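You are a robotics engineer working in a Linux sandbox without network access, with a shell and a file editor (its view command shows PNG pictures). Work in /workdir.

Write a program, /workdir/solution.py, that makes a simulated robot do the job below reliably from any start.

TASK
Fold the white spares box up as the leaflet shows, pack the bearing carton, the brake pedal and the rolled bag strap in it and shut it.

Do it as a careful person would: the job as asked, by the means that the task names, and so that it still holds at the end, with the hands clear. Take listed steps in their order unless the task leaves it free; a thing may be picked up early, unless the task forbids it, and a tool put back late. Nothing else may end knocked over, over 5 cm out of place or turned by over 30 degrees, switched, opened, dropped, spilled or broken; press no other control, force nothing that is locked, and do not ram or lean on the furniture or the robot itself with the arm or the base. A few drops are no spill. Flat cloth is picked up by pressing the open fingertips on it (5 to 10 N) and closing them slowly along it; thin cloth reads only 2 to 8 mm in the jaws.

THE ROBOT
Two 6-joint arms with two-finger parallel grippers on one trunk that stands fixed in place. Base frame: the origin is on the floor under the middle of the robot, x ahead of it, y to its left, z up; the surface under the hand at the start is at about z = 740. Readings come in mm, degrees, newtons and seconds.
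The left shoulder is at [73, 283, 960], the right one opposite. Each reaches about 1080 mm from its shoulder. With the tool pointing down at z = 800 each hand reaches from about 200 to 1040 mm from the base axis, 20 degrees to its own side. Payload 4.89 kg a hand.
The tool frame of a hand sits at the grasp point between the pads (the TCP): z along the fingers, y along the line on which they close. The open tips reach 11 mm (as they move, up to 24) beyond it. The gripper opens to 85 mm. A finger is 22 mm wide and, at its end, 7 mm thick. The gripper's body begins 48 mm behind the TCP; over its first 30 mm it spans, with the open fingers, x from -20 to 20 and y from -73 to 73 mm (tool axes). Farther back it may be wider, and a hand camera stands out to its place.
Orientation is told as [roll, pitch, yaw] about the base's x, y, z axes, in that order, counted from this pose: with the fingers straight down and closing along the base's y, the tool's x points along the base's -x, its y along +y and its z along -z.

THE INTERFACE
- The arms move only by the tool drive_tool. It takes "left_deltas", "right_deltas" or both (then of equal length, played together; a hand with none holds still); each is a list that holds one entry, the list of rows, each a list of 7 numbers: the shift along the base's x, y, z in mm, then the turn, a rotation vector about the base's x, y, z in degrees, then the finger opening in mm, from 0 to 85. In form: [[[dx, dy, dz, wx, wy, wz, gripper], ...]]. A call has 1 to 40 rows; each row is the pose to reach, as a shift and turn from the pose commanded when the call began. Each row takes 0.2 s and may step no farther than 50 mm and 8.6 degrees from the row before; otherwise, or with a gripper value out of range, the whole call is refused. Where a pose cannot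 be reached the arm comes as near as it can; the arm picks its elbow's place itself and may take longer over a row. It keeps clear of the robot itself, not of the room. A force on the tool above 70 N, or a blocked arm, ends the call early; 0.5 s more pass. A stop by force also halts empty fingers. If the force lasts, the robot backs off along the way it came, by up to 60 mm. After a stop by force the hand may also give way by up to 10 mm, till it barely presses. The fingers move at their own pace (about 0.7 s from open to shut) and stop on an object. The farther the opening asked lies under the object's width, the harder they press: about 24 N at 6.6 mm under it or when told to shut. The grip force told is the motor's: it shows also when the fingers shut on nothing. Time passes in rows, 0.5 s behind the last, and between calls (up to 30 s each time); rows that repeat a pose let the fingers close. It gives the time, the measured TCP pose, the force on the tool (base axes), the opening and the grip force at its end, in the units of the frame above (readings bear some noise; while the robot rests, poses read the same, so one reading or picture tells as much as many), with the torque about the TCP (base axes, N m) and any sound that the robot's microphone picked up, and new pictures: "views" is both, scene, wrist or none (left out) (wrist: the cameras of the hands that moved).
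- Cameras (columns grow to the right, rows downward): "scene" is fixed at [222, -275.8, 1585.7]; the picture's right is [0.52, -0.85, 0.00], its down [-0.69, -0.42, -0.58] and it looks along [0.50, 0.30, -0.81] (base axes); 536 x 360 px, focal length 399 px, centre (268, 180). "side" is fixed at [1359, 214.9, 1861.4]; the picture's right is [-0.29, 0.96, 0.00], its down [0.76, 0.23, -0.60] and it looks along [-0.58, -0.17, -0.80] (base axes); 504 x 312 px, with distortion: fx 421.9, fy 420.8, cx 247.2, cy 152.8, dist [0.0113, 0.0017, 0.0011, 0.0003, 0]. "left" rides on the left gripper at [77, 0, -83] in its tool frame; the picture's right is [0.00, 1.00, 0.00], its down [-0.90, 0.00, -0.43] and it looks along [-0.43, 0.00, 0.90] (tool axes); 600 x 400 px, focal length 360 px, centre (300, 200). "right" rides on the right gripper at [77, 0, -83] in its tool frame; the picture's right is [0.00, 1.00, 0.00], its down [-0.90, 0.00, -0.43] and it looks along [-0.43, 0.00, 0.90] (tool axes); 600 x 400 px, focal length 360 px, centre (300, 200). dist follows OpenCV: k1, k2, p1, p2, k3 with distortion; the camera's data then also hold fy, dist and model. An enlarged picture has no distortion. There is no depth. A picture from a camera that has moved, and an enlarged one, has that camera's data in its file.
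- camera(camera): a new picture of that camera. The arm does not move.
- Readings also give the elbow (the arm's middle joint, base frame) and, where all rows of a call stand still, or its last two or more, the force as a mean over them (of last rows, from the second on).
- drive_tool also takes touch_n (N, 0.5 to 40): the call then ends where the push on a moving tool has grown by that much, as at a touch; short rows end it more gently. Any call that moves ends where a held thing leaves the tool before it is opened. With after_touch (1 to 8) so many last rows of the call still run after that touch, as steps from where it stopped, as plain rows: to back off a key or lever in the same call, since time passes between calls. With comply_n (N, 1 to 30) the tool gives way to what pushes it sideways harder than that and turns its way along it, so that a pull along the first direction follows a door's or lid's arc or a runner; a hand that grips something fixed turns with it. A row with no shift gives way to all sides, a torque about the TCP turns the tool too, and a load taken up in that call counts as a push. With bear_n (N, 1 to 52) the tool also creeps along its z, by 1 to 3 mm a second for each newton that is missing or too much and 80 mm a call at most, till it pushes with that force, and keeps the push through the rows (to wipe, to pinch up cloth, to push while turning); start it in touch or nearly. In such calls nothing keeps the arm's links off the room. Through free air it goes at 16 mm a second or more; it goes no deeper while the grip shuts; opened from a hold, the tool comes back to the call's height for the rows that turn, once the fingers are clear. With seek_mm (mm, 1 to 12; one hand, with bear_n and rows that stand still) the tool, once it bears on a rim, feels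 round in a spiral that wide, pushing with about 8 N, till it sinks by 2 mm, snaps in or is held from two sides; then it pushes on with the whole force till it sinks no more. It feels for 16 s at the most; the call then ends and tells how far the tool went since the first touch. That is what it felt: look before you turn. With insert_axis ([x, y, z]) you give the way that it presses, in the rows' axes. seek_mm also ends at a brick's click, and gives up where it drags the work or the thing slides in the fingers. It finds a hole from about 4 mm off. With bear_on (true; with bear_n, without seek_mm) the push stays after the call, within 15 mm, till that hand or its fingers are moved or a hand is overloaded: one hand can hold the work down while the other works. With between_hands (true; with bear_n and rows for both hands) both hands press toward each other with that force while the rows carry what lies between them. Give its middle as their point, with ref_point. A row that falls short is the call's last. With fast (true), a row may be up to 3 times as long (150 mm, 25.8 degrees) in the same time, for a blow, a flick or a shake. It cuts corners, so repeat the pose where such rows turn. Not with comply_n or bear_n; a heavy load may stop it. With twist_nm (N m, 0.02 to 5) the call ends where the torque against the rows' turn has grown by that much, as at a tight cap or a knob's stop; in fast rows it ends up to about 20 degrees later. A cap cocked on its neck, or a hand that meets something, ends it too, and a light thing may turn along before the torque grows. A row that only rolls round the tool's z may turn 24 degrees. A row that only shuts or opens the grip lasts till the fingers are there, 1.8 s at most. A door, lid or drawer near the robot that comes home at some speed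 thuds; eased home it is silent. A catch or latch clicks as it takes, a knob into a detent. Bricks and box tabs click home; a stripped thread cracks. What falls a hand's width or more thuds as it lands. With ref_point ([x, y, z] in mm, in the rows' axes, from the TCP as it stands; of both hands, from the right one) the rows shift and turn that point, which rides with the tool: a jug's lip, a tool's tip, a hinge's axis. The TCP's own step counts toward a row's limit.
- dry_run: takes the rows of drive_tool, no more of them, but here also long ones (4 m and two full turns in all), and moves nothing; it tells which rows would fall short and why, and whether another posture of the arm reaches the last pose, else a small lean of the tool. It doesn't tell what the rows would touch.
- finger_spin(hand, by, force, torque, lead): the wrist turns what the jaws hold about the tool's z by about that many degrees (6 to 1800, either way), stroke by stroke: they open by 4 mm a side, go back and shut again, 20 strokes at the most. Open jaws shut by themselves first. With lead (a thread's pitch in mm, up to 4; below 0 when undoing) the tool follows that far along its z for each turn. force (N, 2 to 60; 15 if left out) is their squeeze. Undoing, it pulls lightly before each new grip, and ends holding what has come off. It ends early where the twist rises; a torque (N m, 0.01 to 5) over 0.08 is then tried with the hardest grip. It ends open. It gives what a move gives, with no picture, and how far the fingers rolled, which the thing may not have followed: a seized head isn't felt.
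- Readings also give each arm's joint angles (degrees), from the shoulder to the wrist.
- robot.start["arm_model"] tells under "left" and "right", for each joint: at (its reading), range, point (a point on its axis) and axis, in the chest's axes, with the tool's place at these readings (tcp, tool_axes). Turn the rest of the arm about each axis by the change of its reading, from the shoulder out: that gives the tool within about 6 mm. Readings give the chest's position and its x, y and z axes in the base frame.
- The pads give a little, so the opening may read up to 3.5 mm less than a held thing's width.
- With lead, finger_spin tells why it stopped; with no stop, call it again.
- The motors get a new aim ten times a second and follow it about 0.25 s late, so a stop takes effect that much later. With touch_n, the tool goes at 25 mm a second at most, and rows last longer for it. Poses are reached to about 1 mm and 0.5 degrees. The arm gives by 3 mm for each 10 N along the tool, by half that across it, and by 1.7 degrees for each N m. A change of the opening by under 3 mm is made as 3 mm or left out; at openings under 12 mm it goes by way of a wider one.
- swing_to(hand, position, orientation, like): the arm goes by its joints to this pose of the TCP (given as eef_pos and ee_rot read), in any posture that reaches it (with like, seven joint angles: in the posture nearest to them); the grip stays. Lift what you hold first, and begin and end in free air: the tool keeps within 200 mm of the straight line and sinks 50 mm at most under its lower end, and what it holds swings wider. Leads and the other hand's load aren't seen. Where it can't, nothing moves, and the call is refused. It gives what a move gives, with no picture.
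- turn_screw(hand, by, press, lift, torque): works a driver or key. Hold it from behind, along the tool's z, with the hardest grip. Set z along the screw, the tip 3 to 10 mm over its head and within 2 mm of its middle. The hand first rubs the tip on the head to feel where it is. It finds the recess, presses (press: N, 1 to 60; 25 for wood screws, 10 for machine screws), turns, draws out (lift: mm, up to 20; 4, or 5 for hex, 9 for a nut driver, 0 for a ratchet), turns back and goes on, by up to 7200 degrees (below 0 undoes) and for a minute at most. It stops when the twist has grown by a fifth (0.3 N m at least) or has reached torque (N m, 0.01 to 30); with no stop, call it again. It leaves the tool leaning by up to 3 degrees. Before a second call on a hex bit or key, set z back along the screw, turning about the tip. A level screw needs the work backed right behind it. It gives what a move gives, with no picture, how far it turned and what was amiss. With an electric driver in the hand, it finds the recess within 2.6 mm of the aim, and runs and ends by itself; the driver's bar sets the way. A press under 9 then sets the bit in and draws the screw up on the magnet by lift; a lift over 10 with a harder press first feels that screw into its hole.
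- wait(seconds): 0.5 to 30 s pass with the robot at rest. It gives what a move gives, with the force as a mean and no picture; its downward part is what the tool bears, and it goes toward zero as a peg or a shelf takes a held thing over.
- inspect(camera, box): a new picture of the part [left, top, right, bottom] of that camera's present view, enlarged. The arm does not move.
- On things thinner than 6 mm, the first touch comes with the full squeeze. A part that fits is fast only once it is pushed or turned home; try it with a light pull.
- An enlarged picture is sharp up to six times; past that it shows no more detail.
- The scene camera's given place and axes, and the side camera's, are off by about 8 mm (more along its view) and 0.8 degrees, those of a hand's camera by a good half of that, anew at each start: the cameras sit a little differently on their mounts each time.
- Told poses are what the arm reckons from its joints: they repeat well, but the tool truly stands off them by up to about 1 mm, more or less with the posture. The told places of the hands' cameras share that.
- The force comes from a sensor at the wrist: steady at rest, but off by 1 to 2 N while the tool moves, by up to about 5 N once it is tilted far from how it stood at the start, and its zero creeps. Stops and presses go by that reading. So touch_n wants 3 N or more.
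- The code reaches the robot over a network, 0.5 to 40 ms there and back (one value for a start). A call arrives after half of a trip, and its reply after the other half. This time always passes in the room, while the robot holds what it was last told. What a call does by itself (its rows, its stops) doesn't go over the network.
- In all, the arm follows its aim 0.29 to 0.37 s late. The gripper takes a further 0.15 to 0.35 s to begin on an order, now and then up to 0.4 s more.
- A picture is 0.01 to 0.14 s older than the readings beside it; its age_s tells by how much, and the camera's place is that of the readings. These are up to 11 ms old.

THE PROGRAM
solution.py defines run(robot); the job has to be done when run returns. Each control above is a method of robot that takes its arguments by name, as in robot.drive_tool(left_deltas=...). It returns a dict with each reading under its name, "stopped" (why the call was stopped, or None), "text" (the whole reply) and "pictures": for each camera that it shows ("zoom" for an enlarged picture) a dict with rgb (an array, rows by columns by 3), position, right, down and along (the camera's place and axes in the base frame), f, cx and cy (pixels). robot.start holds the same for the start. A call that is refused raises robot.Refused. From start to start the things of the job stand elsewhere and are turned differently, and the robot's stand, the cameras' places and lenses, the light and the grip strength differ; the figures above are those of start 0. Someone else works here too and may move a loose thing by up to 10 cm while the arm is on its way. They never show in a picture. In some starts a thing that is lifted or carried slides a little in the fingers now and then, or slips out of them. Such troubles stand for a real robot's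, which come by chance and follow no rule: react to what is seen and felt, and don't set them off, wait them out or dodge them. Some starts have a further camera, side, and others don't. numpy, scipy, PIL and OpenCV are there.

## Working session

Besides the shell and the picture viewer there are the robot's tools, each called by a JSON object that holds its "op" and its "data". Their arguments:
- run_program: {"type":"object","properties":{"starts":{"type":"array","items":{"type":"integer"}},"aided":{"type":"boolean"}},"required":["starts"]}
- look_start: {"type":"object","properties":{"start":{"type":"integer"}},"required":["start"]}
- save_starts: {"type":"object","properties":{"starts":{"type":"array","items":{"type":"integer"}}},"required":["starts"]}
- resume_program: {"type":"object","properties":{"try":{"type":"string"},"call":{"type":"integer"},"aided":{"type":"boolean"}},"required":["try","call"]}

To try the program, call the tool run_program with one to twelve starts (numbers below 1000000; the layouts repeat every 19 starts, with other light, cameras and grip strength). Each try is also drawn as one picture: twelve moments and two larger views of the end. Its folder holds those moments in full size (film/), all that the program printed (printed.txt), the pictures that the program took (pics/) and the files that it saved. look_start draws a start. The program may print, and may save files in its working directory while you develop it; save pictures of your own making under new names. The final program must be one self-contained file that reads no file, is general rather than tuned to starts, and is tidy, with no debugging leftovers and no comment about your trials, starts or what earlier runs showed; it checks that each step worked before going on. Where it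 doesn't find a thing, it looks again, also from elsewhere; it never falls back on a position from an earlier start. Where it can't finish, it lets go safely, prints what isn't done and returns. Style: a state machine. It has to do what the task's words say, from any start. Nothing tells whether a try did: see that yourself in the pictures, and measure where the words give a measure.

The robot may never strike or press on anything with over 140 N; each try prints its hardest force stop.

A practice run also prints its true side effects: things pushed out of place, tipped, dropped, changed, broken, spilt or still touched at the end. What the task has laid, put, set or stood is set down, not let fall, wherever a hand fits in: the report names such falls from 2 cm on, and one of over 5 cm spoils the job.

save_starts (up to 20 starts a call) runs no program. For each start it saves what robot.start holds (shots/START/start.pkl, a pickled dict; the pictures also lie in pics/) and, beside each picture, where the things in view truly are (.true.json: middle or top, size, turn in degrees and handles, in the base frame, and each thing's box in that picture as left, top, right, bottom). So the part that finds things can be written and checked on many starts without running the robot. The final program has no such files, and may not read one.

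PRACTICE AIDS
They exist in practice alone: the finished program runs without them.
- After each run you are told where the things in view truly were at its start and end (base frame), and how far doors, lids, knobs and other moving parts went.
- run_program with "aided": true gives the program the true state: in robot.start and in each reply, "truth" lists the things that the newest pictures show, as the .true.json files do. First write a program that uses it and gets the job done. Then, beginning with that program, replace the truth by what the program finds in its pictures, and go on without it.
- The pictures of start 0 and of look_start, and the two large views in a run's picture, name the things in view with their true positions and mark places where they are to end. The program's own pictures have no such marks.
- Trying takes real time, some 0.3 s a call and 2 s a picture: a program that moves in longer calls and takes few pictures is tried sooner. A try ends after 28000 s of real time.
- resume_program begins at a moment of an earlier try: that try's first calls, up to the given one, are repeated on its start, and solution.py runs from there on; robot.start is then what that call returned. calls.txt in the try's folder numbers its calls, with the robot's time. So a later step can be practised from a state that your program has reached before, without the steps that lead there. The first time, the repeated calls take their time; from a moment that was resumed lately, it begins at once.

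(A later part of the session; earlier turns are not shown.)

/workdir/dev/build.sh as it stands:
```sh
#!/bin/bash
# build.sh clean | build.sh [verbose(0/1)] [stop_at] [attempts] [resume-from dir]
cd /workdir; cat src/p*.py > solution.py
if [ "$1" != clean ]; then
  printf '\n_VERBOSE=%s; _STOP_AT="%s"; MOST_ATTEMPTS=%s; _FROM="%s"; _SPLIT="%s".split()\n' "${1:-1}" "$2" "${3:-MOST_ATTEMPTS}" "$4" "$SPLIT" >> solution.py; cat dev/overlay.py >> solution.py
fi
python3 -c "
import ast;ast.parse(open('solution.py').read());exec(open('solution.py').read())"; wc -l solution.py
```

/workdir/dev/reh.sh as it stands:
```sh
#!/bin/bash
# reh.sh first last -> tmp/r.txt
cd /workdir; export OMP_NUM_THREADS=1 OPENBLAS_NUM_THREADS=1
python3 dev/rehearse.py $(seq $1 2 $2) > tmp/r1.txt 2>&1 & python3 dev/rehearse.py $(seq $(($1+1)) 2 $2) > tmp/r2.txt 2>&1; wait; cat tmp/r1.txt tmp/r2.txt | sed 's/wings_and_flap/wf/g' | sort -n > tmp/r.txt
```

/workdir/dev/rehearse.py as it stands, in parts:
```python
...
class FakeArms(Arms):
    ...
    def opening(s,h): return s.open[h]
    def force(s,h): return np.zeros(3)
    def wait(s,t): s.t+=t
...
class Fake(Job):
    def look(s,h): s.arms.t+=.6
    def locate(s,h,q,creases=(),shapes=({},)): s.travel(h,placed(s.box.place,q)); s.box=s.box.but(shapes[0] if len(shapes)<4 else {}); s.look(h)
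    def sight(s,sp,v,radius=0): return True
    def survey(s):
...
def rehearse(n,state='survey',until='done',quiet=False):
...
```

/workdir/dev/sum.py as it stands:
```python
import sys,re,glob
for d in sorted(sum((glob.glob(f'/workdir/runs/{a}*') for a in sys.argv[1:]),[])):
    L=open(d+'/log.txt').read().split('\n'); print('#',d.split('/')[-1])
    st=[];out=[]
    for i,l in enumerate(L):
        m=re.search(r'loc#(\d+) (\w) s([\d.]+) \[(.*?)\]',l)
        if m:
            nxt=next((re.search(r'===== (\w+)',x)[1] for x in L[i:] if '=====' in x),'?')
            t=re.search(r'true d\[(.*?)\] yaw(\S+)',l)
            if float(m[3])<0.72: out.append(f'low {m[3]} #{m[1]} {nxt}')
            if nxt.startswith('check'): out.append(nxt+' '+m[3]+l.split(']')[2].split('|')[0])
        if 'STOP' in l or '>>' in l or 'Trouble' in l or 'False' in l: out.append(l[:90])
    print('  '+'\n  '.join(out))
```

```bash
cd /workdir; cat tmp/hook_drop.py; grep -h "STOP\|slipped\|Trouble" runs/039*/log.txt runs/04[1245]*/log.txt | cut -c1-140; sed -n 64,75p runs/045_start28/log.txt | cut -c1-200
```

```text
_go = Arms.go
def go(s, paths, *a, **k):
    if k.get('carrying') and not k.get('touch') and _D['state'] == 'pack' and _D['n'] == 0:
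        _D['n'] = 1; (h, p), = paths.items(); p = p[:-1]
        _go(s, {h: p}, *a, **k); print(_t(), 'drop at', p[-1]); _go(s, {h: [shifted(p[-1], opening=50)]}, settle=2); _go(s, {h: [p[-1]]})
        raise Slipped('test drop')
    return _go(s, paths, *a, **k)
Arms.go = go
[408 946] STOP stopped in row 4 (right hand): the held thing left the tool; the commanded pose is now the measured one
[420 981] STOP stopped in row 4 (right hand): the held thing left the tool; the commanded pose is now the measured one
[220 478] STOP stopped in row 3 (right hand): the held thing left the tool; the commanded pose is now the measured one
[221 479] STOP stopped in row 3 (right hand): the held thing left the tool; the commanded pose is now the measured one
[351 816] STOP stopped in row 8 (right hand): the held thing left the tool; the commanded pose is now the measured one
Trouble while packing the spares: it slipped from the fingers.
[432 972] STOP stopped in row 4 (right hand): the held thing left the tool; the commanded pose is now the measured one
[219 502] STOP stopped in row 10 (right hand): the held thing left the tool; the commanded pose is now the measured one
Trouble while folding the front wall: the tabs did not stay in their slots.
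Trouble while shutting the lid: the box is not as expected.
Trouble while shutting the lid: there is no way to move the brake pedal.
[423 980] STOP stopped in row 4 (right hand): the held thing left the tool; the commanded pose is now the measured one
[411 967] STOP stopped in row 4 (right hand): the held thing left the tool; the commanded pose is now the measured one
[421 959] STOP stopped in row 4 (right hand): the held thing left the tool; the commanded pose is now the measured one
[219 500] STOP stopped in row 10 (right hand): the held thing left the tool; the commanded pose is now the measured one
[219 501] STOP stopped in row 10 (right hand): the held thing left the tool; the commanded pose is now the measured one
[409 950] STOP stopped in row 4 (right hand): the held thing left the tool; the commanded pose is now the measured one
Trouble while finding the box and the spares: the arms would meet.
Trouble while finding the box and the spares: the arms would meet.
Trouble while finding the box and the spares: the arms would meet.
[423 977] STOP stopped in row 4 (right hand): the held thing left the tool; the commanded pose is now the measured one
Trouble while folding the lid's wings and flap: the box is not as expected.
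[484 1105] STOP stopped in row 4 (right hand): the held thing left the tool; the commanded pose is now the measured one
Trouble while packing the spares: the rolled bag strap is not in the fingers.
[393 940] STOP stopped in row 4 (right hand): the held thing left the tool; the commanded pose is now the measured one
[401 961] STOP stopped in row 3 (right hand): the held thing left the tool; the commanded pose is now the measured one
Trouble while folding the back wall: the rolled bag strap is not in the fingers.
[431 1000] STOP stopped in row 4 (right hand): the held thing left the tool; the commanded pose is now the measured one
Trouble while folding the sides: the brake pedal is not in the fingers.
Trouble while packing the spares: the brake pedal is not in the fingers.
Trouble while packing the spares: the box is not as expected.
Trouble while packing the spares: the rolled bag strap is not in the box.
Trouble while packing the spares: the rolled bag strap is not in the box.
Trouble while packing the spares: the rolled bag strap is not in the box.
[396 956] STOP stopped in row 4 (right hand): the held thing left the tool; the commanded pose is now the measured one
[402 966] STOP stopped in row 4 (right hand): the held thing left the tool; the commanded pose is now the measured one
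[397 949] STOP stopped in row 4 (right hand): the held thing left the tool; the commanded pose is now the measured one
[413 975] STOP stopped in row 4 (right hand): the held thing left the tool; the commanded pose is now the measured one
[427 1004] STOP stopped in row 4 (right hand): the held thing left the tool; the commanded pose is now the measured one
[435 1032] STOP stopped in row 4 (right hand): the held thing left the tool; the commanded pose is now the measured one
[219 502] STOP stopped in row 17 (right hand): the held thing left the tool; the commanded pose is now the measured one
[220 504] STOP stopped in row 5 (right hand): the held thing left the tool; the commanded pose is now the measured one
[414 983] STOP stopped in row 4 (right hand): the held thing left the tool; the commanded pose is now the measured one
[410 984] STOP stopped in row 4 (right hand): the held thing left the tool; the commanded pose is now the measured one
[341 839] loc#51 r s0.92 [ 2.4 -1.3  0.1] bw42 | true d[-2.1 -2.4] yaw-0.3 fl51 fw89 iw92 lfe90 ls90 lw98 rfe90 rs89 rw96 wt87
[342 840] ===== stand_up -> pack cpu1
[345 842] loc#52 r s0.90 [ 0.  -0.2  0.1] bw42 | true d[-2.3 -2.3] yaw-0.5 fl51 fw89 iw92 lfe90 ls90 lw98 rfe90 rs89 rw96 wt87
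[351 854] grasp ok
[357 865] take r brake pedal [ 679. -263.  743.  182.    0.    0.] -> [568.   2. 746. 214.] now [569.1   0.7  34. ] 
[364 883] grasp ok
[370 898] take l bearing carton [ 603. -231.  743.  216.    0.    0.] -> [596. -39. 746. 304.] now [595.2 -39.4 124. ] 
[377 913] grasp ok
[383 924] take l rolled bag strap [ 724. -114.  743.  125.    0.    0.] -> [539.  44. 746. 124.] now [538.6  44.5   4.5] 
[387 932] loc#59 r s0.92 [ 1.   1.2 -0.3] bw42 | true d[-1.8 -3.8] yaw-0.2 fl51 fw89 iw92 lfe90 ls90 lw98 rfe90 rs89 rw96 wt87
[390 934] ===== pack -> shut cpu2
[393 939] loc#61 r s0.94 [-1.7 -1.6  0.3] bw39 | true d[-2.2 -1.6] yaw-0.5 fw89 iw92 lbe86 lfe90 ls90 rbe85 rfe90 rs89 rw96 wt87
```

```bash
cd /workdir; sed -i 's/s.box=s.box.but(shapes\[0\] if len(shapes)<4 else {}); s.look(h)/s.box=s.box.but({} if shapes[0] is FLAT_FRONT else shapes[0]); s.look(h); return "view"/' dev/rehearse.py
python3 - <<'EOF'
s=open('/workdir/dev/rehearse.py').read()
s=s.replace("    def sight(s,sp,v,radius=0): return True","    def sight(s,sp,v,radius=0): return s.arms.tag!='check_shut'")
s=s.replace("    def force(s,h): return np.zeros(3)","    def force(s,h): return Z*20*(s.tag=='seat_front' and s.aims[h][2]<785)")
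open('/workdir/dev/rehearse.py','w').write(s)
EOF
time dev/reh.sh 0 18; cut -c1-190 tmp/r.txt; dev/build.sh 1
```

```text
0 [600.  29.  25.] [550.   0.] t879 cpu18 R12@pack:361 G14@shut:394 T21@pack:361 pL(616,-292)h29 cR(688,-256)h20 sL(700,-112)h20 pL(553,1)h59 cR(582,-39)h59 sL(524,43)h57 
1 [ 729.   70. -124.] [580. -10.] t887 cpu17 R26@survey:60 G14@shut:394 T67@pack:361 pL(676,-196)h20 cR(760,-196)h27 sL(724,-124)h20 pL(583,-8)h59 cR(612,-49)h58 sL(554,33)h57 
2 [805. -87.  10.] [580. -50.] t894 cpu17 R21@roll_front:214 G14@shut:394 T35@pack:361 pL(844,272)h20 cR(688,-316)h20 pL(724,-160)h20 sLl28(820,-221)h20 pL(583,-48)h60 cR(612,-89)h60 sR(554,
3 [ 567.    8. -114.] [550.  10.] t847 cpu16 R16@pack:361 G14@shut:394 T4@first_side:72 pL(568,-232)h29 sL(652,-256)h20 pL(553,11)h60 cL(582,-29)h59 sL(524,53)h58 
4 [717.  68.   5.] [570.   0.] t885 cpu17 R14@gather:286 G14@shut:394 T6@pack:361 pL(616,-220)h20 cR(652,-292)h29 sLl15(736,-123)h20 pL(573,1)h59 cR(602,-39)h59 sL(544,43)h57 
5 [596. 135. -41.] [540. 140.] t863 cpu17 R5@wf:318 G14@shut:394 T-13@wf:318 pL(580,-124)h20 sL(676,32)h20 pL(543,141)h60 cL(572,100)h60 sL(514,183)h60 
6 [ 604.   80. -154.] [570.   0.] t877 cpu17 R14@gather:286 G14@shut:394 T6@pack:361 pR(772,-232)h31 cR(700,-268)h20 sLl15(760,-135)h20 pR(573,1)h59 cR(602,-39)h60 sL(544,43)h60 
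7 [ 747.  -17. -148.] [580. -40.] t909 cpu17 R15@gather:286 G14@shut:394 T13@pack:361 pR(784,-352)h20 cL(820,224)h20 cL(724,-148)h20 sLl27(796,-197)h20 pR(583,-38)h58 cL(612,-79)h60 sR(554,3
8 [ 696.  166. -144.] [560.  20.] t882 cpu17 R22@survey:60 G14@shut:394 T10@gather:286 pL(676,-148)h29 cL(664,-232)h27 sL(760,-124)h20 pL(563,21)h60 cL(592,-19)h60 sL(534,63)h57 
9 [ 670.   21. -120.] [570.   0.] t873 cpu17 R41@wf:315 G14@shut:394 T8@pack:361 cL(604,-232)h20 sL(892,164)h20 sL(724,-112)h20 pR(573,1)h60 cL(602,-39)h60 sL(544,43)h58 
10 [ 694.   29. -157.] [580. -20.] t918 cpu17 R21@first_side:72 G14@shut:394 T28@pack:361 pR(700,-316)h30 cL(880,164)h20 sLl15(928,92)h20 cL(736,-136)h20 sLl15(808,-184)h20 pR(583,-18)h59 cL
11 [ 654.  121. -111.] [570.   0.] t877 cpu16 R27@pack:361 G14@shut:394 T33@wf:318 pL(712,-148)h20 cL(676,-220)h20 sL(520,164)h20 pL(573,1)h60 cL(602,-39)h58 sL(544,43)h58 
12 [ 554.  215. -146.] [530.  70.] t882 cpu17 R43@survey:76 G14@shut:394 T25@wf:318 pL(508,-184)h20 cL(592,-136)h20 sL(724,-76)h20 pL(533,71)h60 cL(562,30)h60 sL(504,113)h57 
13 [ 696.    4. -168.] [580. -50.] t882 cpu15 R21@roll_front:214 G14@shut:394 T12@pack:361 pR(784,-340)h29 cRl14(940,-147)h20 cRl15(832,-231)h20 sRl38(761,-183)h20 pR(583,-48)h59 cR(612,-89)
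14 [ 679.   57. -137.] [570.   0.] t871 cpu17 R35@first_side:72 G14@shut:394 T-2@first_side:72 pL(640,-208)h30 cR(712,-256)h29 sRl28(773,-315)h20 pL(573,1)h59 cR(602,-39)h59 sR(544,43)h59 
15 [ 673.  -18. -174.] [580. -20.] t900 cpu17 R10@gather:286 G14@shut:394 T3@first_side:72 pRl15(928,20)h20 cR(916,-172)h20 sRl15(940,-87)h20 pRl15(832,-195)h30 cR(796,-268)h27 sRl15(760,-15
16 [ 621.   74. -146.] [570.   0.] t903 cpu18 R24@pack:361 G14@shut:394 T20@pack:361 pL(640,-256)h20 cL(676,320)h20 sL(904,140)h20 cL(520,164)h20 sL(724,-112)h20 pL(573,1)h60 cL(602,-39)h59 
17 [ 572.   63. -112.] [570.   0.] t900 cpu17 R20@gather:286 G14@shut:394 T28@gather:286 pL(676,308)h20 cL(676,-208)h20 sRl15(928,-3)h20 pL(520,164)h20 sRl15(760,-135)h20 pL(573,1)h60 cL(602
18 [687.  55. -23.] [580. -10.] t856 cpu16 R21@gather:286 G14@shut:394 T53@gather:286 pR(772,-184)h20 sLl38(713,-123)h20 pR(583,-8)h58 cR(612,-49)h60 sL(554,33)h59 
1904 solution.py
real	2m52.068s
user	5m18.601s
sys	0m0.809s
```

{"op": "run_program", "data": {"starts": [34,35,36,37,38,43], "aided": true}}

```text
start 34: the program ran to its end; ended at 1220 s after 532 calls; force stops 0; side effects: none; picture: runs/051_start34/film.png
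truly, at the start (base frame, mm): white spares box middle [671.0, -18.0, 741.0], turned -174.0 degrees; bearing carton middle [550.0, -271.0, 749.0], turned -140.0 degrees; white spares box inside top [671.0, -20.0, 743.0], turned -174.0 degrees; brake pedal middle [500.0, -163.0, 748.0], turned 2.0 degrees; rolled bag strap middle [925.0, -73.0, 749.0], turned -31.0 degrees; white spares box right lid wing middle [585.0, -204.0, 741.0], turned to 0.0 degrees (shut 90.0, open 0.0); white spares box right back ear middle [566.0, -118.0, 741.0], turned to 0.0 degrees (shut 90.0, open 0.0); white spares box lid flap middle [696.0, -270.0, 741.0], turned to 0.0 degrees (shut 90.0, open 0.0); white spares box lid middle [688.0, -191.0, 741.0], turned to -0.0 degrees (shut 90.0, open 0.0); white spares box right front ear middle [548.0, 62.0, 741.0], turned to -0.0 degrees (shut 90.0, open 0.0); white spares box back wall middle [680.0, -107.0, 741.0], turned to -0.0 degrees (shut 90.0, open 0.0); white spares box inner wall middle [657.0, 122.0, 741.0], turned to 0.0 degrees (shut 90.0, open 0.0); white spares box wall top middle [660.0, 96.0, 741.0], turned to -0.0 degrees (shut 90.0, open 0.0); white spares box right side middle [557.0, -30.0, 741.0], turned to 0.0 degrees (shut 90.0, open 0.0); white spares box front wall middle [662.0, 70.0, 741.0], turned to -0.0 degrees (shut 90.0, open 0.0); white spares box left lid wing middle [791.0, -183.0, 741.0], turned to 0.0 degrees (shut 90.0, open 0.0)
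truly, at the end (base frame, mm): white spares box middle [571.0, -22.0, 741.0], turned -55.0 degrees; bearing carton middle [605.0, -59.0, 752.0], turned 34.0 degrees; white spares box inside top [573.0, -21.0, 743.0], turned -55.0 degrees; brake pedal middle [576.0, -21.0, 751.0], turned 34.0 degrees; rolled bag strap middle [549.0, 22.0, 752.0], turned -28.0 degrees; white spares box right front ear middle [555.0, -110.0, 764.0], turned to 89.6 degrees (shut 90.0, open 0.0); white spares box wall top middle [519.0, -58.0, 787.0], turned to 86.1 degrees (shut 90.0, open 0.0); white spares box front wall middle [516.0, -59.0, 764.0], turned to 89.3 degrees (shut 90.0, open 0.0); white spares box lid flap middle [526.0, -53.0, 770.0], turned to 87.3 degrees (shut 90.0, open 0.0); white spares box inner wall middle [522.0, -55.0, 765.0], turned to 93.0 degrees (shut 90.0, open 0.0); white spares box right side middle [623.0, -97.0, 764.0], turned to 89.1 degrees (shut 90.0, open 0.0); white spares box right lid wing middle [623.0, -89.0, 771.0], turned to 98.1 degrees (shut 90.0, open 0.0)
truly, parts that move: white spares box right lid wing turns from 90 (shut) to 0 (open) degrees: 0 at the start, 0 to 165 on the way, 98.1 at the end; white spares box right back ear turns from 90 (shut) to 0 (open) degrees: 0 at the start, -64.7 to 152.8 on the way, 89.3 at the end; white spares box lid flap turns from 90 (shut) to 0 (open) degrees: 0 at the start, 0 to 102.2 on the way, 87.3 at the end; white spares box lid turns from 90 (shut) to 0 (open) degrees: -0 at the start, -0.1 to 92 on the way, 92 at the end; white spares box right front ear turns from 90 (shut) to 0 (open) degrees: -0 at the start, -64.7 to 152.6 on the way, 89.6 at the end; white spares box back wall turns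 from 90 (shut) to 0 (open) degrees: -0 at the start, -0.7 to 90.6 on the way, 87.1 at the end; white spares box inner wall turns from 90 (shut) to 0 (open) degrees: 0 at the start, -1 to 109.4 on the way, 93 at the end; white spares box wall top turns from 90 (shut) to 0 (open) degrees: -0 at the start, -0 to 97.2 on the way, 86.1 at the end
[267 624] Trouble while bringing the spares near: it slipped from the fingers.
[304 691] Trouble while bringing the spares near: it slipped from the fingers.
[532 1220] The box is folded, packed and shut.

start 35: the program ran to its end; ended at 1128 s after 463 calls; force stops 0; side effects: none; picture: runs/051_start35/film.png
truly, at the start (base frame, mm): white spares box middle [622.0, 74.0, 741.0], turned -146.0 degrees; bearing carton middle [401.0, -23.0, 749.0], turned -152.0 degrees; white spares box inside top [623.0, 72.0, 743.0], turned -146.0 degrees; brake pedal middle [552.0, -164.0, 748.0], turned -157.0 degrees; rolled bag strap middle [868.0, 133.0, 749.0], turned 163.0 degrees; white spares box inner wall middle [544.0, 191.0, 741.0], turned to 0.0 degrees (shut 90.0, open 0.0); white spares box wall top middle [558.0, 170.0, 741.0], turned to -0.0 degrees (shut 90.0, open 0.0); white spares box front wall middle [573.0, 148.0, 741.0], turned to -0.0 degrees (shut 90.0, open 0.0); white spares box right front ear middle [476.0, 87.0, 741.0], turned to -0.0 degrees (shut 90.0, open 0.0); white spares box left front ear middle [666.0, 213.0, 741.0], turned to -0.0 degrees (shut 90.0, open 0.0); white spares box right side middle [527.0, 10.0, 741.0], turned to 0.0 degrees (shut 90.0, open 0.0); white spares box right lid wing middle [633.0, -130.0, 741.0], turned to 0.0 degrees (shut 90.0, open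 0.0); white spares box right back ear middle [576.0, -63.0, 741.0], turned to 0.0 degrees (shut 90.0, open 0.0); white spares box left side middle [717.0, 137.0, 741.0], turned to 0.0 degrees (shut 90.0, open 0.0); white spares box back wall middle [672.0, -1.0, 741.0], turned to -0.0 degrees (shut 90.0, open 0.0); white spares box lid middle [718.0, -71.0, 741.0], turned to -0.0 degrees (shut 90.0, open 0.0)
truly, at the end (base frame, mm): white spares box middle [558.0, -3.0, 741.0], turned -55.0 degrees; bearing carton middle [593.0, -43.0, 752.0], turned 34.0 degrees; white spares box inside top [559.0, -2.0, 743.0], turned -55.0 degrees; brake pedal middle [564.0, -2.0, 751.0], turned -145.0 degrees; rolled bag strap middle [536.0, 40.0, 752.0], turned 168.0 degrees; white spares box right front ear middle [541.0, -91.0, 764.0], turned to 89.6 degrees (shut 90.0, open 0.0); white spares box wall top middle [506.0, -39.0, 787.0], turned to 87.7 degrees (shut 90.0, open 0.0); white spares box left lid wing middle [513.0, 69.0, 771.0], turned to 97.3 degrees (shut 90.0, open 0.0); white spares box left side middle [506.0, 72.0, 764.0], turned to 90.1 degrees (shut 90.0, open 0.0); white spares box left back ear middle [573.0, 87.0, 764.0], turned to 89.4 degrees (shut 90.0, open 0.0); white spares box front wall middle [503.0, -41.0, 764.0], turned to 89.3 degrees (shut 90.0, open 0.0)
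truly, parts that move: white spares box inner wall turns from 90 (shut) to 0 (open) degrees: 0 at the start, -0.2 to 109.5 on the way, 91.4 at the end; white spares box wall top turns from 90 (shut) to 0 (open) degrees: -0 at the start, -0 to 97.8 on the way, 87.7 at the end; white spares box front wall turns from 90 (shut) to 0 (open) degrees: -0 at the start, -0 to 90.6 on the way, 89.3 at the end; white spares box right front ear turns from 90 (shut) to 0 (open) degrees: -0 at the start, -66.5 to 154.8 on the way, 89.6 at the end; white spares box left front ear turns from 90 (shut) to 0 (open) degrees: -0 at the start, -66.2 to 152.8 on the way, 89.6 at the end; white spares box right side turns from 90 (shut) to 0 (open) degrees: 0 at the start, 0 to 156.9 on the way, 89.7 at the end; white spares box right lid wing turns from 90 (shut) to 0 (open) degrees: 0 at the start, 0 to 163.7 on the way, 97.3 at the end; white spares box right back ear turns from 90 (shut) to 0 (open) degrees: 0 at the start, -66.4 to 155.8 on the way, 89.4 at the end
[463 1128] The box is folded, packed and shut.

start 36: the program ran to its end; ended at 1100 s after 465 calls; force stops 0; side effects: none; picture: runs/051_start36/film.png
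truly, at the start (base frame, mm): white spares box middle [570.0, 64.0, 741.0], turned -112.0 degrees; bearing carton middle [683.0, -188.0, 749.0], turned 136.0 degrees; white spares box inside top [571.0, 64.0, 743.0], turned -112.0 degrees; brake pedal middle [497.0, -84.0, 749.0], turned 48.0 degrees; rolled bag strap middle [883.0, -22.0, 749.0], turned -46.0 degrees; white spares box left front ear middle [527.0, 204.0, 741.0], turned to -0.0 degrees (shut 90.0, open 0.0); white spares box left side middle [612.0, 170.0, 741.0], turned to 0.0 degrees (shut 90.0, open 0.0); white spares box wall top middle [463.0, 107.0, 741.0], turned to 0.0 degrees (shut 90.0, open 0.0); white spares box front wall middle [487.0, 98.0, 741.0], turned to -0.0 degrees (shut 90.0, open 0.0); white spares box inner wall middle [439.0, 117.0, 741.0], turned to 0.0 degrees (shut 90.0, open 0.0); white spares box left back ear middle [694.0, 137.0, 741.0], turned to 0.0 degrees (shut 90.0, open 0.0); white spares box back wall middle [653.0, 31.0, 741.0], turned to -0.0 degrees (shut 90.0, open 0.0); white spares box right front ear middle [442.0, -7.0, 741.0], turned to 0.0 degrees (shut 90.0, open 0.0); white spares box right side middle [527.0, -42.0, 741.0], turned to -0.0 degrees (shut 90.0, open 0.0); white spares box right back ear middle [610.0, -74.0, 741.0], turned to 0.0 degrees (shut 90.0, open 0.0); white spares box left lid wing middle [772.0, 95.0, 741.0], turned to 0.0 degrees (shut 90.0, open 0.0)
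truly, at the end (base frame, mm): white spares box middle [558.0, -4.0, 741.0], turned -56.0 degrees; bearing carton middle [591.0, -42.0, 752.0], turned 35.0 degrees; white spares box inside top [559.0, -3.0, 743.0], turned -56.0 degrees; brake pedal middle [564.0, -2.0, 751.0], turned 35.0 degrees; rolled bag strap middle [536.0, 41.0, 752.0], turned -42.0 degrees; white spares box right front ear middle [541.0, -92.0, 764.0], turned to 89.6 degrees (shut 90.0, open 0.0); white spares box wall top middle [505.0, -40.0, 787.0], turned to 89.8 degrees (shut 90.0, open 0.0); white spares box left side middle [506.0, 72.0, 764.0], turned to 89.9 degrees (shut 90.0, open 0.0); white spares box left lid wing middle [513.0, 68.0, 770.0], turned to 98.4 degrees (shut 90.0, open 0.0); white spares box left back ear middle [573.0, 86.0, 764.0], turned to 89.4 degrees (shut 90.0, open 0.0); white spares box front wall middle [502.0, -42.0, 764.0], turned to 89.3 degrees (shut 90.0, open 0.0); white spares box right side middle [609.0, -80.0, 764.0], turned to 89.5 degrees (shut 90.0, open 0.0)
truly, parts that move: white spares box left front ear turns from 90 (shut) to 0 (open) degrees: -0 at the start, -63.9 to 154.1 on the way, 89.6 at the end; white spares box left side turns from 90 (shut) to 0 (open) degrees: 0 at the start, 0 to 156.1 on the way, 89.9 at the end; white spares box wall top turns from 90 (shut) to 0 (open) degrees: 0 at the start, 0 to 97.7 on the way, 89.8 at the end; white spares box front wall turns from 90 (shut) to 0 (open) degrees: -0 at the start, -0 to 90.6 on the way, 89.3 at the end; white spares box inner wall turns from 90 (shut) to 0 (open) degrees: 0 at the start, -0.4 to 109.4 on the way, 89.3 at the end; white spares box left back ear turns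 from 90 (shut) to 0 (open) degrees: 0 at the start, -63.9 to 154.9 on the way, 89.4 at the end; white spares box back wall turns from 90 (shut) to 0 (open) degrees: -0 at the start, -0.9 to 90.6 on the way, 87.2 at the end; white spares box right front ear turns from 90 (shut) to 0 (open) degrees: 0 at the start, -63.6 to 151.8 on the way, 89.6 at the end
[465 1100] The box is folded, packed and shut.

start 37: the program ran to its end; ended at 1034 s after 422 calls; force stops 0; side effects: none; picture: runs/051_start37/film.png
truly, at the start (base frame, mm): white spares box middle [688.0, 56.0, 742.0], turned -23.0 degrees; bearing carton middle [713.0, -238.0, 749.0], turned 116.0 degrees; white spares box inside top [689.0, 58.0, 743.0], turned -23.0 degrees; brake pedal middle [504.0, -80.0, 748.0], turned 68.0 degrees; rolled bag strap middle [1054.0, 123.0, 749.0], turned -110.0 degrees; white spares box inner wall middle [634.0, -74.0, 742.0], turned to 0.0 degrees (shut 90.0, open 0.0); white spares box wall top middle [644.0, -50.0, 742.0], turned to 0.0 degrees (shut 90.0, open 0.0); white spares box left back ear middle [617.0, 182.0, 742.0], turned to 0.0 degrees (shut 90.0, open 0.0); white spares box left lid wing middle [660.0, 258.0, 742.0], turned to 0.0 degrees (shut 90.0, open 0.0); white spares box right front ear middle [758.0, -73.0, 742.0], turned to -0.0 degrees (shut 90.0, open 0.0); white spares box front wall middle [654.0, -26.0, 742.0], turned to -0.1 degrees (shut 90.0, open 0.0); white spares box left side middle [583.0, 100.0, 742.0], turned to -0.0 degrees (shut 90.0, open 0.0); white spares box left front ear middle [548.0, 15.0, 742.0], turned to -0.0 degrees (shut 90.0, open 0.0); white spares box lid middle [755.0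, 216.0, 742.0], turned to 0.1 degrees (shut 90.0, open 0.0); white spares box back wall middle [723.0, 138.0, 742.0], turned to -0.0 degrees (shut 90.0, open 0.0); white spares box lid flap middle [786.0, 289.0, 742.0], turned to -0.0 degrees (shut 90.0, open 0.0)
truly, at the end (base frame, mm): white spares box middle [572.0, -9.0, 741.0], turned -54.0 degrees; bearing carton middle [605.0, -47.0, 752.0], turned 36.0 degrees; white spares box inside top [574.0, -8.0, 743.0], turned -54.0 degrees; brake pedal middle [576.0, -7.0, 751.0], turned 37.0 degrees; rolled bag strap middle [546.0, 35.0, 752.0], turned -74.0 degrees; white spares box right front ear middle [558.0, -98.0, 764.0], turned to 89.6 degrees (shut 90.0, open 0.0); white spares box wall top middle [521.0, -46.0, 787.0], turned to 85.6 degrees (shut 90.0, open 0.0); white spares box front wall middle [518.0, -48.0, 764.0], turned to 89.3 degrees (shut 90.0, open 0.0); white spares box left side middle [519.0, 65.0, 764.0], turned to 89.8 degrees (shut 90.0, open 0.0); white spares box left lid wing middle [526.0, 62.0, 771.0], turned to 98.8 degrees (shut 90.0, open 0.0); white spares box lid flap middle [527.0, -41.0, 770.0], turned to 87.4 degrees (shut 90.0, open 0.0)
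truly, parts that move: white spares box inner wall turns from 90 (shut) to 0 (open) degrees: 0 at the start, -0.2 to 108.9 on the way, 93.5 at the end; white spares box wall top turns from 90 (shut) to 0 (open) degrees: 0 at the start, 0 to 98.6 on the way, 85.6 at the end; white spares box left back ear turns from 90 (shut) to 0 (open) degrees: 0 at the start, -68.4 to 154.1 on the way, 89.4 at the end; white spares box left lid wing turns from 90 (shut) to 0 (open) degrees: 0 at the start, 0 to 166 on the way, 98.8 at the end; white spares box right front ear turns from 90 (shut) to 0 (open) degrees: -0 at the start, -68.5 to 150.3 on the way, 89.6 at the end; white spares box front wall turns from 90 (shut) to 0 (open) degrees: -0.1 at the start, -0.1 to 90.6 on the way, 89.3 at the end; white spares box left side turns from 90 (shut) to 0 (open) degrees: -0 at the start, -0 to 157.5 on the way, 89.8 at the end; white spares box left front ear turns from 90 (shut) to 0 (open) degrees: -0 at the start, -68.4 to 153.8 on the way, 89.6 at the end
[422 1034] The box is folded, packed and shut.

start 38: the program ran to its end; ended at 1108 s after 459 calls; force stops 0; side effects: none; picture: runs/051_start38/film.png
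truly, at the start (base frame, mm): white spares box middle [601.0, 30.0, 742.0], turned 24.0 degrees; bearing carton middle [615.0, -209.0, 749.0], turned -30.0 degrees; white spares box inside top [600.0, 31.0, 743.0], turned 24.0 degrees; brake pedal middle [387.0, -59.0, 748.0], turned -125.0 degrees; rolled bag strap middle [832.0, 202.0, 749.0], turned -61.0 degrees; white spares box lid flap middle [496.0, 260.0, 742.0], turned to -0.0 degrees (shut 90.0, open 0.0); white spares box left front ear middle [535.0, -101.0, 742.0], turned to -0.0 degrees (shut 90.0, open 0.0); white spares box lid middle [529.0, 187.0, 742.0], turned to 0.1 degrees (shut 90.0, open 0.0); white spares box right lid wing middle [622.0, 233.0, 742.0], turned to 0.0 degrees (shut 90.0, open 0.0); white spares box left lid wing middle [433.0, 147.0, 742.0], turned to 0.0 degrees (shut 90.0, open 0.0); white spares box inner wall middle [659.0, -98.0, 742.0], turned to 0.0 degrees (shut 90.0, open 0.0); white spares box wall top middle [648.0, -75.0, 742.0], turned to 0.0 degrees (shut 90.0, open 0.0); white spares box back wall middle [564.0, 111.0, 742.0], turned to -0.1 degrees (shut 90.0, open 0.0); white spares box left side middle [497.0, -18.0, 742.0], turned to -0.0 degrees (shut 90.0, open 0.0); white spares box front wall middle [638.0, -52.0, 742.0], turned to -0.1 degrees (shut 90.0, open 0.0); white spares box right back ear middle [667.0, 157.0, 742.0], turned to 0.0 degrees (shut 90.0, open 0.0)
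truly, at the end (base frame, mm): white spares box middle [541.0, -1.0, 741.0], turned -55.0 degrees; bearing carton middle [577.0, -41.0, 752.0], turned 35.0 degrees; white spares box inside top [543.0, 0.0, 743.0], turned -55.0 degrees; brake pedal middle [548.0, 0.0, 751.0], turned -146.0 degrees; rolled bag strap middle [518.0, 43.0, 752.0], turned -57.0 degrees; white spares box right front ear middle [525.0, -89.0, 764.0], turned to 89.6 degrees (shut 90.0, open 0.0); white spares box left lid wing middle [497.0, 70.0, 771.0], turned to 99.1 degrees (shut 90.0, open 0.0); white spares box left side middle [489.0, 74.0, 764.0], turned to 90.4 degrees (shut 90.0, open 0.0); white spares box left back ear middle [556.0, 89.0, 764.0], turned to 89.4 degrees (shut 90.0, open 0.0); white spares box wall top middle [489.0, -38.0, 787.0], turned to 87.6 degrees (shut 90.0, open 0.0); white spares box right side middle [594.0, -77.0, 764.0], turned to 89.3 degrees (shut 90.0, open 0.0); white spares box right lid wing middle [593.0, -68.0, 771.0], turned to 98.9 degrees (shut 90.0, open 0.0); white spares box front wall middle [486.0, -39.0, 764.0], turned to 89.3 degrees (shut 90.0, open 0.0)
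truly, parts that move: white spares box lid flap turns from 90 (shut) to 0 (open) degrees: -0 at the start, -0 to 101.9 on the way, 87.7 at the end; white spares box left front ear turns from 90 (shut) to 0 (open) degrees: -0 at the start, -68.2 to 152.5 on the way, 89.6 at the end; white spares box lid turns from 90 (shut) to 0 (open) degrees: 0.1 at the start, -0.3 to 91.7 on the way, 91.7 at the end; white spares box right lid wing turns from 90 (shut) to 0 (open) degrees: 0 at the start, 0 to 165.7 on the way, 98.9 at the end; white spares box left lid wing turns from 90 (shut) to 0 (open) degrees: 0 at the start, 0 to 165.8 on the way, 99.1 at the end; white spares box inner wall turns from 90 (shut) to 0 (open) degrees: 0 at the start, -0.3 to 109 on the way, 91.4 at the end; white spares box wall top turns from 90 (shut) to 0 (open) degrees: 0 at the start, 0 to 98 on the way, 87.6 at the end; white spares box back wall turns from 90 (shut) to 0 (open) degrees: -0.1 at the start, -1.1 to 90.6 on the way, 87.1 at the end
[459 1108] The box is folded, packed and shut.

start 43: the program ran to its end; ended at 1187 s after 495 calls; force stops 0; side effects: none; picture: runs/051_start43/film.png
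truly, at the start (base frame, mm): white spares box middle [597.0, 135.0, 742.0], turned -41.0 degrees; bearing carton middle [718.0, -36.0, 749.0], turned 81.0 degrees; white spares box inside top [598.0, 136.0, 743.0], turned -41.0 degrees; brake pedal middle [602.0, -117.0, 748.0], turned 123.0 degrees; rolled bag strap middle [786.0, 32.0, 749.0], turned -47.0 degrees; white spares box left lid wing middle [635.0, 335.0, 742.0], turned to 0.0 degrees (shut 90.0, open 0.0); white spares box left back ear middle [569.0, 276.0, 742.0], turned to 0.0 degrees (shut 90.0, open 0.0); white spares box lid middle [711.0, 265.0, 742.0], turned to 0.1 degrees (shut 90.0, open 0.0); white spares box right front ear middle [622.0, -9.0, 742.0], turned to -0.0 degrees (shut 90.0, open 0.0); white spares box back wall middle [655.0, 202.0, 742.0], turned to -0.0 degrees (shut 90.0, open 0.0); white spares box left side middle [511.0, 210.0, 742.0], turned to -0.0 degrees (shut 90.0, open 0.0); white spares box lid flap middle [763.0, 325.0, 742.0], turned to -0.0 degrees (shut 90.0, open 0.0); white spares box inner wall middle [504.0, 29.0, 742.0], turned to 0.0 degrees (shut 90.0, open 0.0); white spares box wall top middle [521.0, 48.0, 742.0], turned to 0.0 degrees (shut 90.0, open 0.0); white spares box front wall middle [538.0, 68.0, 742.0], turned to -0.1 degrees (shut 90.0, open 0.0); white spares box right lid wing middle [791.0, 199.0, 742.0], turned to 0.0 degrees (shut 90.0, open 0.0)
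truly, at the end (base frame, mm): white spares box middle [528.0, 139.0, 741.0], turned -54.0 degrees; bearing carton middle [562.0, 99.0, 752.0], turned 36.0 degrees; white spares box inside top [530.0, 140.0, 743.0], turned -54.0 degrees; brake pedal middle [531.0, 139.0, 751.0], turned 36.0 degrees; rolled bag strap middle [502.0, 180.0, 752.0], turned -42.0 degrees; white spares box left lid wing middle [483.0, 210.0, 770.0], turned to 98.2 degrees (shut 90.0, open 0.0); white spares box left side middle [475.0, 213.0, 764.0], turned to 90.2 degrees (shut 90.0, open 0.0); white spares box left back ear middle [541.0, 229.0, 764.0], turned to 89.4 degrees (shut 90.0, open 0.0); white spares box left front ear middle [440.0, 153.0, 764.0], turned to 89.6 degrees (shut 90.0, open 0.0); white spares box lid middle [534.0, 143.0, 787.0], turned to 92.7 degrees (shut 90.0, open 0.0); white spares box back wall middle [583.0, 178.0, 764.0], turned to 87.2 degrees (shut 90.0, open 0.0); white spares box wall top middle [476.0, 102.0, 787.0], turned to 87.4 degrees (shut 90.0, open 0.0); white spares box lid flap middle [483.0, 107.0, 769.0], turned to 86.8 degrees (shut 90.0, open 0.0); white spares box inner wall middle [480.0, 104.0, 765.0], turned to 91.7 degrees (shut 90.0, open 0.0); white spares box front wall middle [474.0, 100.0, 764.0], turned to 89.3 degrees (shut 90.0, open 0.0); white spares box right back ear middle [618.0, 122.0, 764.0], turned to 89.3 degrees (shut 90.0, open 0.0)
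truly, parts that move: white spares box left lid wing turns from 90 (shut) to 0 (open) degrees: 0 at the start, 0 to 164.6 on the way, 98.2 at the end; white spares box left back ear turns from 90 (shut) to 0 (open) degrees: 0 at the start, -68.8 to 153.8 on the way, 89.4 at the end; white spares box lid turns from 90 (shut) to 0 (open) degrees: 0.1 at the start, -0.4 to 92.7 on the way, 92.7 at the end; white spares box right front ear turns from 90 (shut) to 0 (open) degrees: -0 at the start, -66.7 to 151.5 on the way, 89.6 at the end; white spares box back wall turns from 90 (shut) to 0 (open) degrees: -0 at the start, -1.2 to 90.6 on the way, 87.2 at the end; white spares box left side turns from 90 (shut) to 0 (open) degrees: -0 at the start, -0 to 157.6 on the way, 90.2 at the end; white spares box lid flap turns from 90 (shut) to 0 (open) degrees: -0 at the start, -0 to 100.8 on the way, 86.8 at the end; white spares box inner wall turns from 90 (shut) to 0 (open) degrees: 0 at the start, -0.2 to 108.6 on the way, 91.7 at the end
[378 928] Trouble while packing the spares: it slipped from the fingers.
[406 983] Trouble while packing the spares: it slipped from the fingers.
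[495 1187] The box is folded, packed and shut.
```

```bash
cd /workdir; python3 dev/sum.py 051 | grep -v "row 4 (right\|row 3 (right"; grep -B3 -A8 "slipped" runs/051_start43/log.txt | cut -c1-170;  grep -B2 -A6 "slipped" runs/051_start34/log.txt | cut -c1-170
```

```text
# 051_start34
  [237 545] STOP stopped in row 10 (right hand): the held thing left the tool; the commanded
  check_front 0.97 fw90 iw90 wt90 
  [267 624] STOP stopped in row 5 (right hand): the held thing left the tool; the commanded 
  Trouble while bringing the spares near: it slipped from the fingers.
  [304 691] STOP stopped in row 8 (right hand): the held thing left the tool; the commanded 
  Trouble while bringing the spares near: it slipped from the fingers.
  [436 1009] grasp >> missed 58
  [443 1018] grasp >> missed 58
  [450 1028] grasp >> missed 58
  check_shut 0.97 bw87 fl50 li93 
# 051_start35
  low 0.71 #39 raise_front
  check_front 0.98 fw90 iw90 wt90 
  check_shut 0.98 bw86 fl54 li93 
# 051_start36
  [239 538] STOP stopped in row 5 (right hand): the held thing left the tool; the commanded 
  check_front 0.94 fw90 iw90 wt90 
  check_shut 0.96 bw87 fl47 li94 
# 051_start37
  low 0.65 #35 raise_front
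  check_front 0.88 fw90 iw90 wt90 
  check_shut 0.94 bw87 fl48 li93 
# 051_start38
  [51 93] grasp >> missed 58
  [248 557] STOP stopped in row 10 (right hand): the held thing left the tool; the commanded
  check_front 0.94 fw90 iw90 wt90 
  check_shut 0.95 bw86 fl50 li93 
# 051_start43
  check_front 0.97 fw90 iw90 wt90 
  [378 928] STOP stopped in row 12 (left hand): the held thing left the tool; the commanded 
  Trouble while packing the spares: it slipped from the fingers.
  [406 983] STOP stopped in row 5 (left hand): the held thing left the tool; the commanded p
  Trouble while packing the spares: it slipped from the fingers.
  check_shut 0.99 bw87 fl49 li93 
[377 925] grasp ok
[378 928] STOP stopped in row 12 (left hand): the held thing left the tool; the commanded pose is now the measured one
[378 928] take l bearing carton [700.  21. 743. 214.   0.   0.] -> [565. 101. 746. 125.] now [700.1  21.1  34. ] TROUBLE
Trouble while packing the spares: it slipped from the fingers.
[395 960] ===== recover -> None cpu4
[398 966] loc#61 r s0.91 [-1.5 -1.9  0.2] bw43 | true d[-0.4  0.8] yaw-0.4 fl51 fw89 iw92 lfe90 ls90 lw99 rfe90 rs89 rw101 wt88
[405 981] grasp ok
[406 983] STOP stopped in row 5 (left hand): the held thing left the tool; the commanded pose is now the measured one
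[406 983] take l bearing carton [662.  44. 743. 189.   0.   0.] -> [564. 101. 746. 125.] now [661.5  43.6   9. ] TROUBLE
Trouble while packing the spares: it slipped from the fingers.
[423 1014] ===== recover -> None cpu4
[426 1020] loc#67 r s0.90 [-0.6 -1.7  0.1] bw43 | true d[-0.6  0.7] yaw-0.4 fl51 fw89 iw92 lfe90 ls90 lw99 rfe90 rs89 rw101 wt88
[433 1035] grasp ok
[439 1048] take l bearing carton [653.  48. 743. 178.   0.   0.] -> [565. 101. 746. 125.] now [565.2 100.9 -54. ] 
[446 1060] grasp ok
[452 1071] take l rolled bag strap [640. -40. 743. 125.   0.   0.] -> [506. 183. 746. 125.] now [505.1 183.6   5.4] 
[456 1080] loc#72 r s0.90 [ 0.  -0.3  0.1] bw43 | true d[-0.9  0.8] yaw-0.5 fl51 fw89 iw92 lfe90 ls90 lw99 rfe90 rs89 rw101 wt88
[457 1082] ===== pack -> shut cpu2
[267 624] STOP stopped in row 5 (right hand): the held thing left the tool; the commanded pose is now the measured one
[267 624] take r brake pedal [929.   8. 745. 216. -12.  -9.] -> [ 809. -184.  745.  215.] now [928.1   7.3  36. ] TROUBLE
Trouble while bringing the spares near: it slipped from the fingers.
[284 655] ===== recover -> None cpu4
[290 667] grasp ok
[296 677] take r brake pedal [920.  -6. 745. 210. -13.  -7.] -> [ 809. -184.  745.  215.] now [ 808.7 -184.1   36. ] 
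[303 689] grasp ok
[304 691] STOP stopped in row 8 (right hand): the held thing left the tool; the commanded pose is now the measured one
[304 691] take r bearing carton [ 905. -194.  743.  124.    0.    0.] -> [ 796. -268.  743.  125.] now [ 905.1 -194.3 -146. ] TROUBLE
Trouble while bringing the spares near: it slipped from the fingers.
[321 722] ===== recover -> None cpu4
[327 734] grasp ok
[333 744] take r rolled bag strap [942. -88. 745. 215. -12.  -9.] -> [ 737. -135.  745.  215.] now [ 735.8 -137.1    5. ] 
[335 746] ===== gather -> back_wall cpu1
[338 751] loc#55 r s0.98 [ 0.4  1.3 -0.2]  | true d[ 0.9 -1.5] yaw+0.5 iw91 lbe80 ls90 rbe79 rs90 wt88
[342 758] hold r F[ 1.3  1.2 34.2] at[0.5 0.4 0.6]
```

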